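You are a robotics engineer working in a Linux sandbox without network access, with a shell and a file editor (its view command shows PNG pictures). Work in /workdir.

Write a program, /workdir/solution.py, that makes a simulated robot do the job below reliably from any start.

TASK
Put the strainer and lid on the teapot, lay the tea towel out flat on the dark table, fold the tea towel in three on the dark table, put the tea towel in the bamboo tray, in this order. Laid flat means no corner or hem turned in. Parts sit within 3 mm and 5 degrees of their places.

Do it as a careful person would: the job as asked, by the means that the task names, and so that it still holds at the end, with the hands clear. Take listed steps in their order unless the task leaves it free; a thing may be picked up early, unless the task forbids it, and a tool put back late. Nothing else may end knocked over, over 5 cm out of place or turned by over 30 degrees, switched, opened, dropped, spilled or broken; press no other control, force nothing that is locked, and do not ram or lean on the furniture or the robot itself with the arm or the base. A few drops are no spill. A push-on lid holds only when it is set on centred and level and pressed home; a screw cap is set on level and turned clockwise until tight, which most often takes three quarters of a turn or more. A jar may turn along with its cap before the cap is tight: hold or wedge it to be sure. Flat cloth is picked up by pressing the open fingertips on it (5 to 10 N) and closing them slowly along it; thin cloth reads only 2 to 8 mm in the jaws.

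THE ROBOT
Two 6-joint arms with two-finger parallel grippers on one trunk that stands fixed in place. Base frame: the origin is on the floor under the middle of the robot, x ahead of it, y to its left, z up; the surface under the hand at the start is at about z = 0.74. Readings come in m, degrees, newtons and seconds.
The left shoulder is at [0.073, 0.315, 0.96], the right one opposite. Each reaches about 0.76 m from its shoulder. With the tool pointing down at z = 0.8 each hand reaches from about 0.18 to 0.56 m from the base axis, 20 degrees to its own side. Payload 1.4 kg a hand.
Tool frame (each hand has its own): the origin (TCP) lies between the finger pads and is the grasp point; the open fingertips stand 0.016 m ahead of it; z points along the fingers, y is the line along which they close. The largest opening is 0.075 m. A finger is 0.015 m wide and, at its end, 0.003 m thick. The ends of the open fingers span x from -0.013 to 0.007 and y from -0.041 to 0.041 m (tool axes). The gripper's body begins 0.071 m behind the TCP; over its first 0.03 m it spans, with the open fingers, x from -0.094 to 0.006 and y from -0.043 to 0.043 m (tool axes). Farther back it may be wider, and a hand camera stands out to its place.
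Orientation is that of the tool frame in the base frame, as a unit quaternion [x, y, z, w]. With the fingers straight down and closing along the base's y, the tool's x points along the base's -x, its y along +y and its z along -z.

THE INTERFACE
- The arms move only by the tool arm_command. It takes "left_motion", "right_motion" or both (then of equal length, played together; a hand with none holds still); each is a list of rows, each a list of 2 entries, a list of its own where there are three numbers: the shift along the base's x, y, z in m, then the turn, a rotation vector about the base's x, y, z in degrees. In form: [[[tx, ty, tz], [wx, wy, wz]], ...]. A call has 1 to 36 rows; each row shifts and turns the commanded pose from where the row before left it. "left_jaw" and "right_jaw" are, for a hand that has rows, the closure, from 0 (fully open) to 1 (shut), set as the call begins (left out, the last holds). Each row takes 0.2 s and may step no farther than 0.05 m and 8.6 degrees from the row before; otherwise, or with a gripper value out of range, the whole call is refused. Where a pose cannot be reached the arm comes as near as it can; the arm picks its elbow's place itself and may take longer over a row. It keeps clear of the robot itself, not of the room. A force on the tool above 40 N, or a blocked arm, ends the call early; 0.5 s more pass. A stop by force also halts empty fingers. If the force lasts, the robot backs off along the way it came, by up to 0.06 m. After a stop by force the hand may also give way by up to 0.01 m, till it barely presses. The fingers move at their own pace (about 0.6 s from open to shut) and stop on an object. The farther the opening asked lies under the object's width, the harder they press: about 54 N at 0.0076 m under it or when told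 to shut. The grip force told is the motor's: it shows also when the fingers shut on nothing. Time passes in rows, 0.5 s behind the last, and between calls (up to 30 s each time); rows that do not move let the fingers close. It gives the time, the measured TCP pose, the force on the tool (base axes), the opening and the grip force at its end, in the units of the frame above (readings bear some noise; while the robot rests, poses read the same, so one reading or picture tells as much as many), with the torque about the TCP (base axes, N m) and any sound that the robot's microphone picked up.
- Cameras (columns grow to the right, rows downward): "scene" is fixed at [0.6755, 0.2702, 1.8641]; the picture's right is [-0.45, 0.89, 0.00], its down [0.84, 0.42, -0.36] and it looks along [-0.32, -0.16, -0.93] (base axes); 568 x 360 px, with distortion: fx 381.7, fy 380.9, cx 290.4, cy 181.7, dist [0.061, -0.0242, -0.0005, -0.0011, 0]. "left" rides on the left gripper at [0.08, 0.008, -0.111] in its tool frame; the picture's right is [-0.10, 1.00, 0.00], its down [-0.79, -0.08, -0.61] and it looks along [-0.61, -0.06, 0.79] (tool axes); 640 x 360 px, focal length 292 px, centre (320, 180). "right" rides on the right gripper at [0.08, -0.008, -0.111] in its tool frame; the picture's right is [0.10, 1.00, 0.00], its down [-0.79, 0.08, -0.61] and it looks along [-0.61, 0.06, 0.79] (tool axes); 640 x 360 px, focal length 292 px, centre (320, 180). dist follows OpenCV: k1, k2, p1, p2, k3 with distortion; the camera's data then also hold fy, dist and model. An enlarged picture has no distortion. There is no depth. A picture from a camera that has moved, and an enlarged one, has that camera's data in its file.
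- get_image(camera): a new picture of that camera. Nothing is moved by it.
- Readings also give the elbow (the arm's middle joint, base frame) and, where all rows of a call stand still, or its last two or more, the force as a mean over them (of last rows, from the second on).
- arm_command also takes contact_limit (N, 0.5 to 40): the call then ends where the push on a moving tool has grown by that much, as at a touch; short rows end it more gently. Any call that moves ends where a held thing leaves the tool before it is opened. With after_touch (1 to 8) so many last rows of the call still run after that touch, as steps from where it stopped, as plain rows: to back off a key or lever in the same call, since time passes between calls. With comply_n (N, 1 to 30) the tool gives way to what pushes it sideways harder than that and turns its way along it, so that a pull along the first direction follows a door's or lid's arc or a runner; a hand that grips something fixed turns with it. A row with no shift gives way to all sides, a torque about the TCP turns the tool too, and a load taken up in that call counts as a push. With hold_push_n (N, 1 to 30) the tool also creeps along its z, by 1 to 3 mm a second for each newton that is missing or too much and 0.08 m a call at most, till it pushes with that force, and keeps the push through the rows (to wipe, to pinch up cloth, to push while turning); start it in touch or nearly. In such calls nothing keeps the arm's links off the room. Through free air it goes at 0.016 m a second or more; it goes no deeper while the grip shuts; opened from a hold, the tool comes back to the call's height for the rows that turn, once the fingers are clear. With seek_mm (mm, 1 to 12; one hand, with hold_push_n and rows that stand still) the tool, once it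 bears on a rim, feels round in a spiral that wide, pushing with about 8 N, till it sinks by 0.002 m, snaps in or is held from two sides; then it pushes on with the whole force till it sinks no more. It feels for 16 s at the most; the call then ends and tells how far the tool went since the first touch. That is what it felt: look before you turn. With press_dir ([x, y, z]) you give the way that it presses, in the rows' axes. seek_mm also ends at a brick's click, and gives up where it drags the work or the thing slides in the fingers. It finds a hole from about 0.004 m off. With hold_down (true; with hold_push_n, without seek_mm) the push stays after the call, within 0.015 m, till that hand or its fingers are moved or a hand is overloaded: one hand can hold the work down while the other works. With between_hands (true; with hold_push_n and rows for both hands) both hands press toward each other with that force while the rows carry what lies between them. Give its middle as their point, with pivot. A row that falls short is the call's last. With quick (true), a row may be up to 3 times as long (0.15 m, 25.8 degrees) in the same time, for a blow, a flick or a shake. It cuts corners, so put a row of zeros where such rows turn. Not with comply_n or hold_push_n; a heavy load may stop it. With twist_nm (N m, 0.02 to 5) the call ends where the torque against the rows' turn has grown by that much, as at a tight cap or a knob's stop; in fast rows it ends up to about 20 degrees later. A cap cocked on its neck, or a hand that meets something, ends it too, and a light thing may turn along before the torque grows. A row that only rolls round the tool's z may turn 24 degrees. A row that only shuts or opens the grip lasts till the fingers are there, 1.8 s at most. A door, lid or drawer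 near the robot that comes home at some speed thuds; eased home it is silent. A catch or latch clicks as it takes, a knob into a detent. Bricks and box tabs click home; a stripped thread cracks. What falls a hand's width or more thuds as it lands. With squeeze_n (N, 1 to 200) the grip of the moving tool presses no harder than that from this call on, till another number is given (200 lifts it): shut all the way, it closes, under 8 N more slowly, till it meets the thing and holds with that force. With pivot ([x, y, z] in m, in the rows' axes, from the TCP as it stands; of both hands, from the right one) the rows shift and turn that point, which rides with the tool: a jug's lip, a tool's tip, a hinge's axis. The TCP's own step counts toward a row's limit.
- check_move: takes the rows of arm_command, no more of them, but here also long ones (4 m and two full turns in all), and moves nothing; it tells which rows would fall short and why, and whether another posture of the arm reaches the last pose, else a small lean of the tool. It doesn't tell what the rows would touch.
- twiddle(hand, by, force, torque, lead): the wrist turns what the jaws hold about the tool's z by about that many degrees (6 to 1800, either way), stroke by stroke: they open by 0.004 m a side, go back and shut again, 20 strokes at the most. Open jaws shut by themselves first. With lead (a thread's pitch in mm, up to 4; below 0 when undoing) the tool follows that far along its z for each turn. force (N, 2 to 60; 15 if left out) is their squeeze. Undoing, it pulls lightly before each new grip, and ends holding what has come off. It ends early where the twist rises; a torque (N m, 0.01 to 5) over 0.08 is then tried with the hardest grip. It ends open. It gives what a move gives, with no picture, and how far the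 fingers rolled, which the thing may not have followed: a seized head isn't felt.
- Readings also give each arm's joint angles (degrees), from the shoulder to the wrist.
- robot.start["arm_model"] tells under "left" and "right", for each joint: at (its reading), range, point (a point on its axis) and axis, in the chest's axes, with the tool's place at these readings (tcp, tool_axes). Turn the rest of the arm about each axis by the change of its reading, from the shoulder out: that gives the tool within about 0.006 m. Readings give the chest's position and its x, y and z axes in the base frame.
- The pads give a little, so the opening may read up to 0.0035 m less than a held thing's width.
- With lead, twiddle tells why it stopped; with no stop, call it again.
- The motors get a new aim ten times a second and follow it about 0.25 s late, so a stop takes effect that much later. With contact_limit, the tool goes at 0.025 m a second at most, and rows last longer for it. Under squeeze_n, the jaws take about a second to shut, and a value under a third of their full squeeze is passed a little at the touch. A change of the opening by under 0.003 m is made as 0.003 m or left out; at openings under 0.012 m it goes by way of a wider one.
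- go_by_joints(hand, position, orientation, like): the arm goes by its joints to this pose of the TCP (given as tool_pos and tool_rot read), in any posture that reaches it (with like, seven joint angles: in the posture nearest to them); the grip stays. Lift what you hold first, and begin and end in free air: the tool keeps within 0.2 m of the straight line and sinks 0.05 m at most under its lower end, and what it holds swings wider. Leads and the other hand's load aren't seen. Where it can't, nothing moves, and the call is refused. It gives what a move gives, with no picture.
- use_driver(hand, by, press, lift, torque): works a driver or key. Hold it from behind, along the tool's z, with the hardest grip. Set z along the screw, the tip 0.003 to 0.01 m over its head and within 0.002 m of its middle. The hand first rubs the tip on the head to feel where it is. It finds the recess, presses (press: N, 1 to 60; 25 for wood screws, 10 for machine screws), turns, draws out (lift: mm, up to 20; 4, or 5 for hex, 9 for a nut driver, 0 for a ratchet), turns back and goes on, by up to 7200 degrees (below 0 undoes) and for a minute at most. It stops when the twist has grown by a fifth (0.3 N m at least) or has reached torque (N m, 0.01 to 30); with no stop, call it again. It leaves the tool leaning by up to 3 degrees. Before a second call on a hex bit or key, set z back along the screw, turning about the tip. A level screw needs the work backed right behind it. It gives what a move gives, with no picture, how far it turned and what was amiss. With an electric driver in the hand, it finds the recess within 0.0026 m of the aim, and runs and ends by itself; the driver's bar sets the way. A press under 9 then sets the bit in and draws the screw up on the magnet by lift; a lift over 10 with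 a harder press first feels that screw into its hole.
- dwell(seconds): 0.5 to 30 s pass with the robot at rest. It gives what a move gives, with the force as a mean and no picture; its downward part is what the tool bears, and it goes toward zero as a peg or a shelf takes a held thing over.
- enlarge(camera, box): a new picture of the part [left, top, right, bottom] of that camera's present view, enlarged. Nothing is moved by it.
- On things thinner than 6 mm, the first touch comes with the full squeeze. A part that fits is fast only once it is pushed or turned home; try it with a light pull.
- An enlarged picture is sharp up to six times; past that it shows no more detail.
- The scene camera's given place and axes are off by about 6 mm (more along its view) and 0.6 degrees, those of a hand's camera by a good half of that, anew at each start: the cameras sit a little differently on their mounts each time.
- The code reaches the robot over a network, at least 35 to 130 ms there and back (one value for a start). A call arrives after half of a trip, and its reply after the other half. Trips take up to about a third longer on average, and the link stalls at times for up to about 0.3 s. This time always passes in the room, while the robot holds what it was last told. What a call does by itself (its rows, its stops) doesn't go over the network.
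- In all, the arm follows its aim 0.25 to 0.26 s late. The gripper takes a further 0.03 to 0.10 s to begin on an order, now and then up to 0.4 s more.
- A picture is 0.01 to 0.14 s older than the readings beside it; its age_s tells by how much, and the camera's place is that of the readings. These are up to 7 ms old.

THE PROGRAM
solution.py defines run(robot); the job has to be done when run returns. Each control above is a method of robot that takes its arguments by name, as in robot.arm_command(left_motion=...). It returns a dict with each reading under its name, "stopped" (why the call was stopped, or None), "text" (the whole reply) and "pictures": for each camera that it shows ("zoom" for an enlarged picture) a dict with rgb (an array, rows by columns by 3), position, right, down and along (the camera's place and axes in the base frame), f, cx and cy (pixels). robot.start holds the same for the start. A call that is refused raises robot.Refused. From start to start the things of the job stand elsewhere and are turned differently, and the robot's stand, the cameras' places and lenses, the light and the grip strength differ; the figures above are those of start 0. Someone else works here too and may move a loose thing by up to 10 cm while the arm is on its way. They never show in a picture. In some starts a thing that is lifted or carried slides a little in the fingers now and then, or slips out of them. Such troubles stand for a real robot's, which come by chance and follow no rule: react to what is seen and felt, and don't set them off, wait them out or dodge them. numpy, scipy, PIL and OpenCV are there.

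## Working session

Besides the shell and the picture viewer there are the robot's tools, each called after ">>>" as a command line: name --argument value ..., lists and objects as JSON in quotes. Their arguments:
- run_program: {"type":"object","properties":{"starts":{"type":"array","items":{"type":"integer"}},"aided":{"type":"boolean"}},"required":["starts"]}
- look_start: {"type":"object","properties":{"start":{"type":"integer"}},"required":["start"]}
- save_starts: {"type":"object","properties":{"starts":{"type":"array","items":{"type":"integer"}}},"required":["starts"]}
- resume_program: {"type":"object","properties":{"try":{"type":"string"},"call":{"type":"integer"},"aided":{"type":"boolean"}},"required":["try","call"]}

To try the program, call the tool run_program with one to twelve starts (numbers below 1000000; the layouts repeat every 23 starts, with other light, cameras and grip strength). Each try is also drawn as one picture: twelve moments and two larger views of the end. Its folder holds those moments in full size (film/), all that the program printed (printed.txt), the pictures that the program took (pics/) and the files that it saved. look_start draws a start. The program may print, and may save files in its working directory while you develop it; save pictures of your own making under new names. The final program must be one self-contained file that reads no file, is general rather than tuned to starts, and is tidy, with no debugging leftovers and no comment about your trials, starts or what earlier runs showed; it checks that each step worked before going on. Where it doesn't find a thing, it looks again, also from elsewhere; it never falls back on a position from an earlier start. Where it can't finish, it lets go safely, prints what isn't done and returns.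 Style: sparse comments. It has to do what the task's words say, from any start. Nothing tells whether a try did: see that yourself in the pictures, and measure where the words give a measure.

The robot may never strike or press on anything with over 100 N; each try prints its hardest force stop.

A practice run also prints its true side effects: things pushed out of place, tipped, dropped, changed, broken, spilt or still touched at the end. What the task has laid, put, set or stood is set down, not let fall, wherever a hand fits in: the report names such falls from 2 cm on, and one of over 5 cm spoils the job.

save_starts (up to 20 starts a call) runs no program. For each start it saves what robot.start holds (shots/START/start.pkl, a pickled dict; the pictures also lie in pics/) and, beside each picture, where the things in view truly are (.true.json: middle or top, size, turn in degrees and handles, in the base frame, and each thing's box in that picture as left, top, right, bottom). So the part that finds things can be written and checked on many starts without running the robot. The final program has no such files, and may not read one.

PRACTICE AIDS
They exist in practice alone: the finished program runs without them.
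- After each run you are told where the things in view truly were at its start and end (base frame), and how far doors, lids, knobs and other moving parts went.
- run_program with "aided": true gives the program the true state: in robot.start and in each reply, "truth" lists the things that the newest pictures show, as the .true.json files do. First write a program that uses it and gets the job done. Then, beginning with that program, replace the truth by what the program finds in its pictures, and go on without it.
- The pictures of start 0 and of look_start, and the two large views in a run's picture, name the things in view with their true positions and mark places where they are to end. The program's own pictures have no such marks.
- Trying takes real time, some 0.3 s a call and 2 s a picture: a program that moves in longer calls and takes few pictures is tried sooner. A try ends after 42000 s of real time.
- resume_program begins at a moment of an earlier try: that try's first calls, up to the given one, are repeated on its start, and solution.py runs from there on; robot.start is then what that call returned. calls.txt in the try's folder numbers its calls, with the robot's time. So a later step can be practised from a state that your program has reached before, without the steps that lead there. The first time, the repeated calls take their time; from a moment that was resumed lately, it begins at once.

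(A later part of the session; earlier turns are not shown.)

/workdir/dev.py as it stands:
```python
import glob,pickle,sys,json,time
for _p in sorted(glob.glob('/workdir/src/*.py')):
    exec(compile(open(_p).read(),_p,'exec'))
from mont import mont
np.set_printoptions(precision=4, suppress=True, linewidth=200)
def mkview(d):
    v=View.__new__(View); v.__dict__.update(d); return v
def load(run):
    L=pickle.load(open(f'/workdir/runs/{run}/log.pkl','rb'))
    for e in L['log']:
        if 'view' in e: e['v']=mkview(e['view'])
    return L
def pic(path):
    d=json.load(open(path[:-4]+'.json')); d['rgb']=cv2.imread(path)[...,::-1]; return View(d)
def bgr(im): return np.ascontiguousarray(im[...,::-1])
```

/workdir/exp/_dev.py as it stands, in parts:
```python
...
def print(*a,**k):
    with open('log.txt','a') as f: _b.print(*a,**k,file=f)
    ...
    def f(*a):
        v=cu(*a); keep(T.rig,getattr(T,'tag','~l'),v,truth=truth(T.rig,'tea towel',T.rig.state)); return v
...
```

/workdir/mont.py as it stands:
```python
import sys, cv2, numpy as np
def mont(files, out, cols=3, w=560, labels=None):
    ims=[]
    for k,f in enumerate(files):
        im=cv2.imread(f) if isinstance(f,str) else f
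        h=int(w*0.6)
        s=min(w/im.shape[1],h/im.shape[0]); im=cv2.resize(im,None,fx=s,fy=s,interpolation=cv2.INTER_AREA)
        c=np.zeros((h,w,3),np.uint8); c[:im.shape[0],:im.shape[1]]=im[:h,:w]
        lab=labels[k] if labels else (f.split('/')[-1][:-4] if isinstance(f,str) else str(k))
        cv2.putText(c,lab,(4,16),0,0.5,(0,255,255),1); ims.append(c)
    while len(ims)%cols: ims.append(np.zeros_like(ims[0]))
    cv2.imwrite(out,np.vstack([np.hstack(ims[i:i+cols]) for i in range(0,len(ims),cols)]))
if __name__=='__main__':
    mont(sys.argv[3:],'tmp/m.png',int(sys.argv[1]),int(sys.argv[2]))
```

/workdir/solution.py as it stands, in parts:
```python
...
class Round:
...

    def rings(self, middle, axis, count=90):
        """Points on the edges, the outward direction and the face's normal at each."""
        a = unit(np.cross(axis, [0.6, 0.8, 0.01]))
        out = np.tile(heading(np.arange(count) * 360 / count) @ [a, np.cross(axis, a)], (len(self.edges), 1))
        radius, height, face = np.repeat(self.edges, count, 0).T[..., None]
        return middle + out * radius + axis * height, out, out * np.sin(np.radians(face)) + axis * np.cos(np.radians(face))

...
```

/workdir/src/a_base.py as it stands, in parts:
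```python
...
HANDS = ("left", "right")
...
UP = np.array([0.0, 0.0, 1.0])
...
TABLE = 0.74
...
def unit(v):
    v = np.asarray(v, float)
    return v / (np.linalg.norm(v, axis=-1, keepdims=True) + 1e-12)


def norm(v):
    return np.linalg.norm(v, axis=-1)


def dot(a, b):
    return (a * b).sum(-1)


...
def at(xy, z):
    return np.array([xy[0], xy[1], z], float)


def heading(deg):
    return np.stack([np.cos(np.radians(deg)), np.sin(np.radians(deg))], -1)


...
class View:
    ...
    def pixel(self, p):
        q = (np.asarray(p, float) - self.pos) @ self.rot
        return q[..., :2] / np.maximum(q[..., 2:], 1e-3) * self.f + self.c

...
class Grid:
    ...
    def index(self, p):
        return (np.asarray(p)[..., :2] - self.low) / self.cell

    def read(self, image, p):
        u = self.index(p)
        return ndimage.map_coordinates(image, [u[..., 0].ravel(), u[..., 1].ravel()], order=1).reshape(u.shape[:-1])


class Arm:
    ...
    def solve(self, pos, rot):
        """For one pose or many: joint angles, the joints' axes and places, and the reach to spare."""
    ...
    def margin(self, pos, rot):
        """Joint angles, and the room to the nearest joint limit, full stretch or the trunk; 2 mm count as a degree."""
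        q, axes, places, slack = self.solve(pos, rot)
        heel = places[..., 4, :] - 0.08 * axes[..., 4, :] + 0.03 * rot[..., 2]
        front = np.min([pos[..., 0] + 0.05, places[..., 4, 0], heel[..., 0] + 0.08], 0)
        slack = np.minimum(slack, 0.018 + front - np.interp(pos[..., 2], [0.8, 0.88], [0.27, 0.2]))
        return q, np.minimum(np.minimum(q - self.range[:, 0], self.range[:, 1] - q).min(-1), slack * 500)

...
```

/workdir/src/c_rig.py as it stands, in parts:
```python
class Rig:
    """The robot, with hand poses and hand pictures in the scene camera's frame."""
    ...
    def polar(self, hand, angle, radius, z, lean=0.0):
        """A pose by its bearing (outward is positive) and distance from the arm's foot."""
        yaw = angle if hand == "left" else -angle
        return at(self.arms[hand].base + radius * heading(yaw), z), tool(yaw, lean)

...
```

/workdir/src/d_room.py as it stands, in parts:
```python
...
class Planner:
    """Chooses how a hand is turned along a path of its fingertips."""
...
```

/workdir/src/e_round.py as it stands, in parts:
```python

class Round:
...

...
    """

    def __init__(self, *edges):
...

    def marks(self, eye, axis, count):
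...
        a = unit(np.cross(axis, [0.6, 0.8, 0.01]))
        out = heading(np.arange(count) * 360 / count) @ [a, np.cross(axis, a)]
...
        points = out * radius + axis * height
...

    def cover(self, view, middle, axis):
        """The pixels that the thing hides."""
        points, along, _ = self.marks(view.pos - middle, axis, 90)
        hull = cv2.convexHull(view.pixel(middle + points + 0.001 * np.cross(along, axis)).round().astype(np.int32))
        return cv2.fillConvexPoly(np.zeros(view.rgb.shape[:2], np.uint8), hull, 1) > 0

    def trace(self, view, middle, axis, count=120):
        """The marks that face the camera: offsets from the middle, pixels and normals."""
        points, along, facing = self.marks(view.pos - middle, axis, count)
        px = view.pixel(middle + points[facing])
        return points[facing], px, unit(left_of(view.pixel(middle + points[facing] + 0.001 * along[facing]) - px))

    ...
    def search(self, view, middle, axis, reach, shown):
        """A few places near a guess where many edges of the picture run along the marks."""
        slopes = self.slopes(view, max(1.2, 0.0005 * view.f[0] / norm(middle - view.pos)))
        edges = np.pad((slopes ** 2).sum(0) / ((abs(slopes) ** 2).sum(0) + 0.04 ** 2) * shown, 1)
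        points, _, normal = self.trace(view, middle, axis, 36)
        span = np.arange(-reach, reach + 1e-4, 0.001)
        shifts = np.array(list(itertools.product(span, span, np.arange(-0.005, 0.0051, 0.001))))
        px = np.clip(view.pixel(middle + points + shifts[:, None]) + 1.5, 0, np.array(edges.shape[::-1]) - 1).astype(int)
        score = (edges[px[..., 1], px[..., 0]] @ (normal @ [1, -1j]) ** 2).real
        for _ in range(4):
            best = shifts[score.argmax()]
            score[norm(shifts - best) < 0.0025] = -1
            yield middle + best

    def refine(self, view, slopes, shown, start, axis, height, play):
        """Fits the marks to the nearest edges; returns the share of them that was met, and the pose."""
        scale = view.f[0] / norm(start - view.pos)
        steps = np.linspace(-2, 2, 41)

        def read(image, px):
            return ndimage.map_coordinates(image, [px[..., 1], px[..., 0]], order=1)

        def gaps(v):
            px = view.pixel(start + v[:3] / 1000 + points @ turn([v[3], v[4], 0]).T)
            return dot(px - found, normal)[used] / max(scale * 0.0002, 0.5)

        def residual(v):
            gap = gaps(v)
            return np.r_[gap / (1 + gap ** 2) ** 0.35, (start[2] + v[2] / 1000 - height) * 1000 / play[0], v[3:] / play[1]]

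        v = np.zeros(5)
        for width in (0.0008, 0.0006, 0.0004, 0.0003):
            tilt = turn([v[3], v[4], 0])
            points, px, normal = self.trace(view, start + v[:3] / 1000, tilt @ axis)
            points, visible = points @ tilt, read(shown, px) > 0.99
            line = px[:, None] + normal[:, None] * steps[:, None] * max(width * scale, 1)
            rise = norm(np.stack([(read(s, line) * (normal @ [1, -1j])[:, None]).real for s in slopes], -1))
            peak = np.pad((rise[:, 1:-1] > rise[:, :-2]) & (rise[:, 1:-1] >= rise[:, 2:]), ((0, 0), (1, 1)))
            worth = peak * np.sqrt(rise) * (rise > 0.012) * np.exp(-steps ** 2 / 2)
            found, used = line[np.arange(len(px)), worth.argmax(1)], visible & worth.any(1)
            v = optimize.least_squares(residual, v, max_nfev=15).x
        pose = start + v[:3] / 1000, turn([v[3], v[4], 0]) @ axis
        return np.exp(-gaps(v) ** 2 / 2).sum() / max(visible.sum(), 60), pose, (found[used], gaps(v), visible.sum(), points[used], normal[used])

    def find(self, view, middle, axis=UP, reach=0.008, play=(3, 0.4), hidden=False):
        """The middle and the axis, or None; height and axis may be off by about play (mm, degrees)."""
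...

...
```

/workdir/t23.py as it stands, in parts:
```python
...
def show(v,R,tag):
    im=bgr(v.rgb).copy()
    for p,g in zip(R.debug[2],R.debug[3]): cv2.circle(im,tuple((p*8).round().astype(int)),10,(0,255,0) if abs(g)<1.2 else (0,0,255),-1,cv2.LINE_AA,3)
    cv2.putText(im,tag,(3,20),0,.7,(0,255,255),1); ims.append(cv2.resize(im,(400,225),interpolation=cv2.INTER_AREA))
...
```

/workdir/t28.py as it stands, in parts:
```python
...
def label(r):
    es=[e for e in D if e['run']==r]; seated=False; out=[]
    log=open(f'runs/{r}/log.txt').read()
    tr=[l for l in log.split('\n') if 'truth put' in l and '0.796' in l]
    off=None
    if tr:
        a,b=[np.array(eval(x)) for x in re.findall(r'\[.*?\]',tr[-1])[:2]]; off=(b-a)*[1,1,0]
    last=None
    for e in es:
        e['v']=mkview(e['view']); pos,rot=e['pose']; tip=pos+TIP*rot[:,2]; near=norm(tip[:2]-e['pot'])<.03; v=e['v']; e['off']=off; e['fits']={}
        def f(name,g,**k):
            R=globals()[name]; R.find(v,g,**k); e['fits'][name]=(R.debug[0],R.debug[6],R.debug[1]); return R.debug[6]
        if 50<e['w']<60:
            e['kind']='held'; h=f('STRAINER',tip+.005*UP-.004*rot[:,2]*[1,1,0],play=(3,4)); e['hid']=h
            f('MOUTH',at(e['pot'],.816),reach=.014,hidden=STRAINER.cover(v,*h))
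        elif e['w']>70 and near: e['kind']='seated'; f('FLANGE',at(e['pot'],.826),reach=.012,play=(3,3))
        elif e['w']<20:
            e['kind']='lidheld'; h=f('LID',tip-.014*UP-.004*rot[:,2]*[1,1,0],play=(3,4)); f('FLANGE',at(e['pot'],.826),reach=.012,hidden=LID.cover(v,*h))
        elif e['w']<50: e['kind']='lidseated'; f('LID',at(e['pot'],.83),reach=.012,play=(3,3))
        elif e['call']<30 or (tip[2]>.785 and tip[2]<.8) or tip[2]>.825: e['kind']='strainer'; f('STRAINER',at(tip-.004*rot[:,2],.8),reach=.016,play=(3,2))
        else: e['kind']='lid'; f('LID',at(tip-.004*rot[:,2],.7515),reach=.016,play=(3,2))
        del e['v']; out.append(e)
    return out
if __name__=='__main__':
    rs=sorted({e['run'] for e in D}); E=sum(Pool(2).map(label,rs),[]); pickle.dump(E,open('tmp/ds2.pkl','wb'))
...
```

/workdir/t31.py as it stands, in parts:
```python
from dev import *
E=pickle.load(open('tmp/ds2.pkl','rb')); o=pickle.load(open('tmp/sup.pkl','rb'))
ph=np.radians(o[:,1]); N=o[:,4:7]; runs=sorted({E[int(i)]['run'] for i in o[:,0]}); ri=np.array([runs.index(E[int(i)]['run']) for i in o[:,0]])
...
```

```bash
cd /workdir && python3 - <<'E'
s=open('src/e_round.py').read()
a=s.index('class Round'); b=s.index('    def cover')
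s=s[:a]+'''class Round:
    """A round thing, known by its circular edges.

    Each has a radius and a height in mm, and shows when a face of the first slope is turned to the camera and one of
    the second slope is turned away.
    """

    def __init__(self, *edges):
        self.edges = np.array(edges) * [0.001, 0.001, 1, 1]

    def marks(self, eye, axis, count):
        """Points on the edges, the tangents there, and which of them show."""
        a = unit(np.cross(axis, [0.6, 0.8, 0.01]))
        out = heading(np.arange(count) * 360 / count) @ [a, np.cross(axis, a)]
        radius, height, *slopes = self.edges.T[..., None, None]
        points = out * radius + axis * height
        front, back = (dot(out * np.sin(s) + axis * np.cos(s), unit(eye - points)) for s in np.radians(slopes))
        return points.reshape(-1, 3), np.tile(np.cross(axis, out), (len(points), 1)), ((front > 0.04) & (back < 0)).ravel()

'''+s[b:]
s=s[:s.index('BELLY =')]+'''POT = Round((27.5, 0, 0, 180), (26, -1.3, -45, 180), (41.5, -16.2, 38, 51), (48.1, -24.4, 49, 80), (51.8, -45.3, 78, 100))
FLANGE = Round((29, 0, 0, 180), (22.6, 0, 0, 180), (21.4, -1.2, -45, 180), (29, -10, 92, 180))
STRAINER = Round(*FLANGE.edges / [0.001, 0.001, 1, 1], (24.2, -57.2, 102, 180))
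LID = Round((29, 0, 0, 180), (29, -4, 92, 180))
'''
open('src/e_round.py','w').write(s.replace('count=90','count=120'))
E
sed -i 's/from scipy import interpolate, linalg/from scipy import linalg/' src/a_base.py
sed -i 's/MOUTH/POT/g' src/f_teapot.py exp/_dev.py
cat > t32.py <<'E'
from dev import *
from multiprocessing import Pool
E=pickle.load(open('tmp/ds2.pkl','rb'))
def one(e):
    v=mkview(e['view'])
    if e['kind']=='held':
        POT.find(v,at(e['pot'],.816),reach=.014,hidden=STRAINER.cover(v,*e['hid'])); d=POT.debug
        p,g,n=d[4],d[3],d[5]; sc=v.f[0]/norm(d[6][0]-v.pos); a=d[6][1]; h=(p@a*1000).round(1)
        o=unit(p-np.outer(p@a,a)); sg=np.sign(dot(v.pixel(d[6][0]+p+.001*o)-v.pixel(d[6][0]+p),n))
        mm=-g*sg*max(sc*.0002,.5)/sc*1000; near=o@unit((v.pos-d[6][0])*[1,1,0])
        return e['run'][9:],e['call'],round(d[0],2),int(d[1]),(d[6][0]*1000).round(1),((d[6][0]-e['fits']['MOUTH'][1][0])*1000).round(1),np.c_[h,near,mm]
if __name__=='__main__':
    R=[r for r in Pool(2).map(one,[e for e in E if e['kind']=='held']) if r]
    for r in R[::2]: print(*r[:6])
    A=np.vstack([r[6] for r in R if r[2]>.5])
    for h in np.unique(A[:,0]): print(h,[(np.median(A[k,2]).round(2).item(),np.median(abs(A[k,2])).round(2).item(),int(k.sum())) for lo in (-1,-.5,0,.5) if (k:=(A[:,0]==h)&(A[:,1]>=lo)&(A[:,1]<lo+.5)).any()])
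E
OMP_NUM_THREADS=1 python3 t32.py
```

```text
107 29 0.53 164 [604.7  78.1 812.4] [ 0.7 -0.3 -1.4]
107 43 0.56 170 [603.6  75.5 811.9] [ 0.1 -0.1 -0.6]
107 52 0.15 207 [594.5  61.5 814.6] [ 6.2 -6.7 -9.1]
107 79 0.52 177 [603.2  75.  812.2] [ 0.  -0.1 -0.4]
107 93 0.54 179 [603.3  75.  811.9] [ 0.1 -0.1 -0.3]
107 122 0.54 171 [603.1  74.7 812.1] [-0.1  0.  -0.1]
110 27 0.66 142 [589.7 463.5 816.2] [ 0.1 -0.  -0.4]
110 31 0.62 173 [589.9 463.4 815.9] [-0. -0. -0.]
111 31 0.67 171 [414.6 429.2 816.6] [-0.3  0.   1.1]
111 35 0.78 172 [414.  430.2 817.2] [-0.  -0.   0.3]
112 39 0.6 172 [400.5  28.6 814.5] [ 0.5 -0.4 -1.5]
112 43 0.54 174 [400.   27.9 814.5] [ 0.3 -0.2 -0.9]
115 33 0.69 183 [392.1 507.9 815.9] [-0.2 -0.1  0.4]
115 37 0.66 180 [393.  507.4 816.2] [-0.2 -0.1  0.6]
128 34 0.54 154 [587.4 316.2 816. ] [-0.2  0.   0.2]
134 34 0.75 176 [433.7 423.8 817.4] [ 0.1  0.  -0.3]
134 38 0.73 165 [433.3 424.2 817.2] [-0.2 -0.1  0.7]
14 29 0.59 166 [555.1 231.  817.3] [-0.1  0.  -0.1]
159 34 0.52 188 [476.   96.8 814.7] [ 0.1 -0.1 -0.6]
159 38 0.6 181 [475.9  96.  815.1] [ 0.1 -0.2 -0.6]
159 42 0.56 185 [475.7  95.7 815.2] [ 0.  -0.  -0.3]
19 29 0.68 169 [410.  444.8 816.7] [ 0.1  0.  -0.6]
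93 27 0.47 135 [634.9 146.9 818. ] [ 0.3 -0.  -0.4]
93 31 0.63 149 [634.7 145.5 818.3] [ 0.6 -0.4 -1.1]
93 35 0.6 118 [634.4 143.9 817.9] [ 0.2 -0.1 -0.6]
93 47 0.61 142 [634.5 143.2 817.1] [ 0.4 -0.2 -0.8]
93 56 0.58 146 [634.9 143.1 817. ] [ 0.1 -0.1 -0.4]
93 83 0.51 135 [635.5 146.  816.7] [ 0.2 -0.1 -0.6]
93 97 0.54 149 [634.8 143.6 817.3] [-0.  -0.1 -0.6]
93 126 0.58 140 [635.4 146.1 817.3] [ 0.3 -0.1 -0.7]
96 33 0.62 171 [630.3 154.7 813.9] [-0.  0. -0.]
96 42 0.56 169 [630.1 154.9 814.3] [ 0.2 -0.1 -0.5]
-46.0 [(0.07, 0.07, 10)]
-45.9 [(0.08, 0.09, 35)]
-45.8 [(-0.05, 0.07, 4), (0.02, 0.07, 30)]
-45.7 [(-0.01, 0.1, 26), (0.04, 0.08, 51)]
-45.6 [(-0.04, 0.14, 37), (0.04, 0.13, 57)]
-45.5 [(-0.09, 0.18, 47), (-0.13, 0.32, 45)]
-45.4 [(-0.11, 0.18, 71), (-0.01, 0.12, 74)]
-45.3 [(-0.34, 0.39, 68), (-0.08, 0.13, 32)]
-45.2 [(-0.21, 0.27, 55), (-0.61, 0.61, 16)]
-45.1 [(-0.19, 0.28, 26), (-0.5, 0.5, 10)]
-45.0 [(-0.22, 0.44, 8), (-0.48, 0.48, 5)]
-24.7 [(-0.1, 0.1, 5), (0.04, 0.05, 12)]
-24.6 [(-0.04, 0.1, 65), (0.08, 0.11, 49)]
-24.5 [(-0.16, 0.16, 2), (-0.04, 0.1, 171), (0.07, 0.1, 57)]
-24.4 [(-0.03, 0.12, 28), (-0.03, 0.09, 165), (0.05, 0.09, 31)]
-24.3 [(-0.05, 0.05, 30), (0.02, 0.09, 214), (0.09, 0.12, 57)]
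-24.2 [(-0.09, 0.09, 7), (-0.04, 0.09, 228), (0.11, 0.11, 36)]
-24.1 [(-0.09, 0.09, 29), (-0.1, 0.13, 194), (0.16, 0.16, 4)]
-24.0 [(-0.05, 0.07, 44), (-0.08, 0.09, 74)]
-23.9 [(0.06, 0.08, 11), (-0.07, 0.07, 10)]
-23.8 [(0.01, 0.06, 2)]
-16.1 [(-0.12, 0.12, 3)]
-16.0 [(-0.14, 0.14, 11), (-0.18, 0.18, 6)]
-15.9 [(-0.04, 0.13, 62), (-0.17, 0.17, 8)]
-15.8 [(-0.0, 0.14, 65), (-0.09, 0.09, 6)]
-15.7 [(0.01, 0.12, 32), (-0.08, 0.08, 1)]
-15.6 [(0.13, 0.13, 5)]
-1.8 [(0.32, 0.32, 13)]
-1.7 [(0.27, 0.27, 230)]
-1.6 [(0.0, 0.06, 10), (0.23, 0.23, 399)]
-1.5 [(-0.05, 0.12, 187), (0.1, 0.12, 564)]
-1.4 [(-0.05, 0.13, 30), (-0.09, 0.14, 336), (0.08, 0.11, 352)]
-1.3 [(0.14, 0.18, 79), (-0.04, 0.13, 245), (0.01, 0.09, 202)]
-1.2 [(0.15, 0.22, 137), (-0.13, 0.17, 125), (0.03, 0.09, 106)]
-1.1 [(-0.15, 0.6, 2), (0.22, 0.3, 39), (-0.42, 0.42, 1)]
-1.0 [(0.63, 0.63, 1)]
-0.5 [(-0.09, 0.13, 99)]
-0.4 [(-0.27, 0.27, 344)]
-0.3 [(-0.04, 0.05, 21), (-0.23, 0.23, 383)]
-0.2 [(0.0, 0.09, 215), (-0.15, 0.15, 465)]
-0.1 [(0.11, 0.13, 48), (0.04, 0.1, 339), (-0.1, 0.12, 256)]
0.0 [(0.13, 0.13, 113), (0.05, 0.1, 268), (-0.03, 0.08, 184)]
0.1 [(0.11, 0.13, 162), (0.08, 0.12, 172), (-0.04, 0.09, 107)]
0.2 [(0.09, 0.09, 33), (-0.04, 0.04, 2)]
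```

```bash
cd /workdir && python3 - <<'E'
s=open('src/e_round.py').read()
s=s[:s.index('POT = Round')]+'''SIDE_EDGES = (41.5, -16.2, 38, 51), (48.1, -24.4, 49, 80), (51.7, -45.3, 78, 100)
FLANGE_EDGES = (29, 0, 0, 180), (22.6, 0, 0, 180), (21.4, -1.2, -45, 180), (29, -10, 92, 180)
BELLY = Round(*SIDE_EDGES)
POT = Round(*SIDE_EDGES, (27.5, 0, 0, 180), (26, -1.3, -45, 180))
FLANGE = Round(*FLANGE_EDGES)
STRAINER = Round(*FLANGE_EDGES, (24.2, -57.2, 102, 180))
LID = Round((29, 0, 0, 180), (29, -4, 92, 180))
'''
open('src/e_round.py','w').write(s.replace('count=120','count=180').replace('axis, 36)','axis, 48)').replace('visible.sum(), 60','visible.sum(), 70'))
E
cat > t33.py <<'E'
from dev import *
from multiprocessing import Pool
E=pickle.load(open('tmp/ds2.pkl','rb'))
def one(e):
    v=mkview(e['view']); R,name,h=(LID,'LID',.014) if e['kind']=='lidseated' else (FLANGE,'FLANGE',.010)
    m,a=e['fits'][name][1]; hid=R.cover(v,m,a)
    if e['kind']=='lidheld': hid|=LID.cover(v,*e['fits']['LID'][1])
    out=[]
    for dz,play in ((0,.3),(.002,3)):
        BELLY.find(v,m-(h+dz)*UP,reach=.003,play=(play,.4),hidden=hid); d=BELLY.debug; out+=[round(d[0],2),int(d[1]),((m-h*UP-d[6][0]-e['off'])*1000).round(1)]
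    return e['run'][9:],e['kind'],*out
if __name__=='__main__':
    es=[e for e in E if e['off'] is not None and e['kind'] in('seated','lidseated')]+[e for e in E if e['kind']=='lidheld' and e['fits']['FLANGE'][0]>.57][::4]
    for r in Pool(2).map(one,es): print(*r)
E
time OMP_NUM_THREADS=1 python3 t33.py
```

```text
110 seated 0.52 39 [-0.   0.1 -0.2] 0.51 38 [ 0.   0.2 -0.2]
110 lidseated 0.59 42 [-3.2 -1.5 -0. ] 0.59 42 [-3.2 -1.4 -0. ]
111 seated 0.74 96 [-0.6 -0.3 -0.5] 0.73 96 [-0.5 -0.3 -0.7]
111 lidseated 0.69 92 [-0.8 -0.1 -0. ] 0.69 92 [-0.8  0.  -0.1]
112 seated 0.82 90 [ 1.2  0.5 -0.2] 0.82 90 [ 1.2  0.5 -0.2]
112 lidseated 0.73 88 [ 1.4 -0.1  0.1] 0.73 89 [ 1.4 -0.   0.1]
115 seated 0.78 110 [ 0.3  0.6 -0.4] 0.78 109 [ 0.3  0.5 -0.5]
115 lidseated 0.76 113 [-0.4  0.7 -0.1] 0.75 113 [-0.4  0.7 -0.1]
128 seated 0.54 41 [-0.7 -0.2 -0.2] 0.54 41 [-0.7 -0.3 -0.2]
128 lidseated 0.6 52 [-0.3  0.4  0. ] 0.6 52 [-0.5  0.4  0.1]
134 seated 0.75 91 [ 0.7 -0.1 -0.4] 0.75 91 [ 0.7 -0.1 -0.5]
134 lidseated 0.73 90 [ 1.   0.1 -0.5] 0.73 90 [ 1.1  0.1 -0.6]
14 seated 0.55 42 [-0.2  1.2 -0.1] 0.55 42 [-0.3  1.3 -0.1]
14 lidseated 0.65 59 [ 1.3  1.2 -0.3] 0.65 59 [ 1.3  1.2 -0.3]
159 seated 0.84 80 [-1.3  0.4 -0.5] 0.84 80 [-1.4  0.5 -0.5]
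159 lidseated 0.76 85 [-1.5  0.2  0.2] 0.76 85 [-1.5  0.2  0.3]
19 seated 0.77 91 [ 0.3 -0.1 -0.6] 0.77 92 [ 0.3 -0.1 -0.7]
19 lidseated 0.75 88 [ 0.1 -1.  -0.6] 0.74 88 [ 0.2 -1.1 -0.7]
96 seated 0.53 42 [ 0.   1.3 -0. ] 0.53 42 [ 0.1  1.3 -0. ]
96 lidseated 0.57 43 [0.3 0.7 0.1] 0.59 43 [0.2 0.7 0.2]
110 lidheld 0.54 40 [-0.1  0.  -0.2] 0.52 40 [-0.   0.  -0.2]
110 lidheld 0.52 38 [-0.2  0.  -0.1] 0.52 38 [-0.2  0.1 -0.1]
112 lidheld 0.73 86 [1.  0.5 0.2] 0.74 86 [1.  0.5 0.3]
115 lidheld 0.7 99 [ 0.5  0.3 -0.5] 0.71 99 [ 0.5  0.3 -0.6]
134 lidheld 0.66 81 [ 0.5 -0.3 -0.1] 0.67 81 [ 0.5 -0.3 -0.1]
14 lidheld 0.67 62 [ 0.4  1.  -0.3] 0.67 62 [ 0.5  1.  -0.4]
159 lidheld 0.68 82 [-1.6  0.4  0. ] 0.68 82 [-1.6  0.4  0. ]
19 lidheld 0.74 74 [ 0.4 -0.2 -0.2] 0.73 74 [ 0.4 -0.2 -0.3]
96 lidheld 0.51 44 [ 0.   1.4 -0.1] 0.52 44 [ 0.   1.4 -0.1]
real	0m8.386s
user	0m13.532s
sys	0m0.775s
```

```bash
cd /workdir && sed -i 's/visible.sum(), 70/visible.sum(), 55/' src/e_round.py && python3 - <<'E'
from dev import *
S=[pickle.load(open(f'shots/{i}/start.pkl','rb')) for i in range(40)]
rig=Rig(type('R',(),{'start':S[0]})); print(rig.arms['right'].range.tolist())
C=np.array([s['pictures']['scene']['position'] for s in S]); print(C.min(0),C.max(0)); print(np.sort(C[:,0]).round(2))
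for cand in ((60,.27,.97),(75,.27,.97),(85,.27,.95),(85,.22,.95),(95,.25,.95)):
    out=[]
    for h in HANDS:
        pos,rot=rig.polar(h,*cand); q,ax,pl,_=rig.arms[h].solve(pos,rot)
        pts=np.r_[pl[2:],[pos],pos+Planner.BODY[:,:3]@rot.T]
        for c in C:
            sh=c+(pts-c)*((TABLE-c[2])/(pts[:,2:]-c[2])); k=abs(sh[:,1])<.66; out.append(sh[k,0].max(initial=0)+.04)
    print(cand,rig.arms['right'].margin(pos,rot)[1].round(),np.percentile(out,[50,75,90,100]).round(2))
E
```

```text
[[-148.0, 173.0], [-88.0, 118.0], [-180.0, 175.0], [-88.0, 88.0], [2.0, 178.0], [-118.0, 118.0]]
[ 0.1665 -0.4079  1.8087] [0.7692 0.4851 2.2417]
[0.17 0.27 0.3  0.34 0.37 0.41 0.47 0.48 0.48 0.48 0.48 0.52 0.52 0.52 0.54 0.54 0.54 0.55 0.55 0.57 0.58 0.58 0.59 0.59 0.62 0.62 0.62 0.63 0.64 0.64 0.64 0.65 0.65 0.68 0.68 0.71 0.72 0.72 0.74
 0.77]
(60, 0.27, 0.97) 14.0 [0.04 0.15 0.2  0.29]
(75, 0.27, 0.97) -20.0 [0.04 0.04 0.08 0.16]
(85, 0.27, 0.95) -47.0 [0.04 0.04 0.04 0.11]
(85, 0.22, 0.95) -49.0 [0.04 0.04 0.05 0.15]
(95, 0.25, 0.95) -74.0 [0.04 0.04 0.04 0.06]
```

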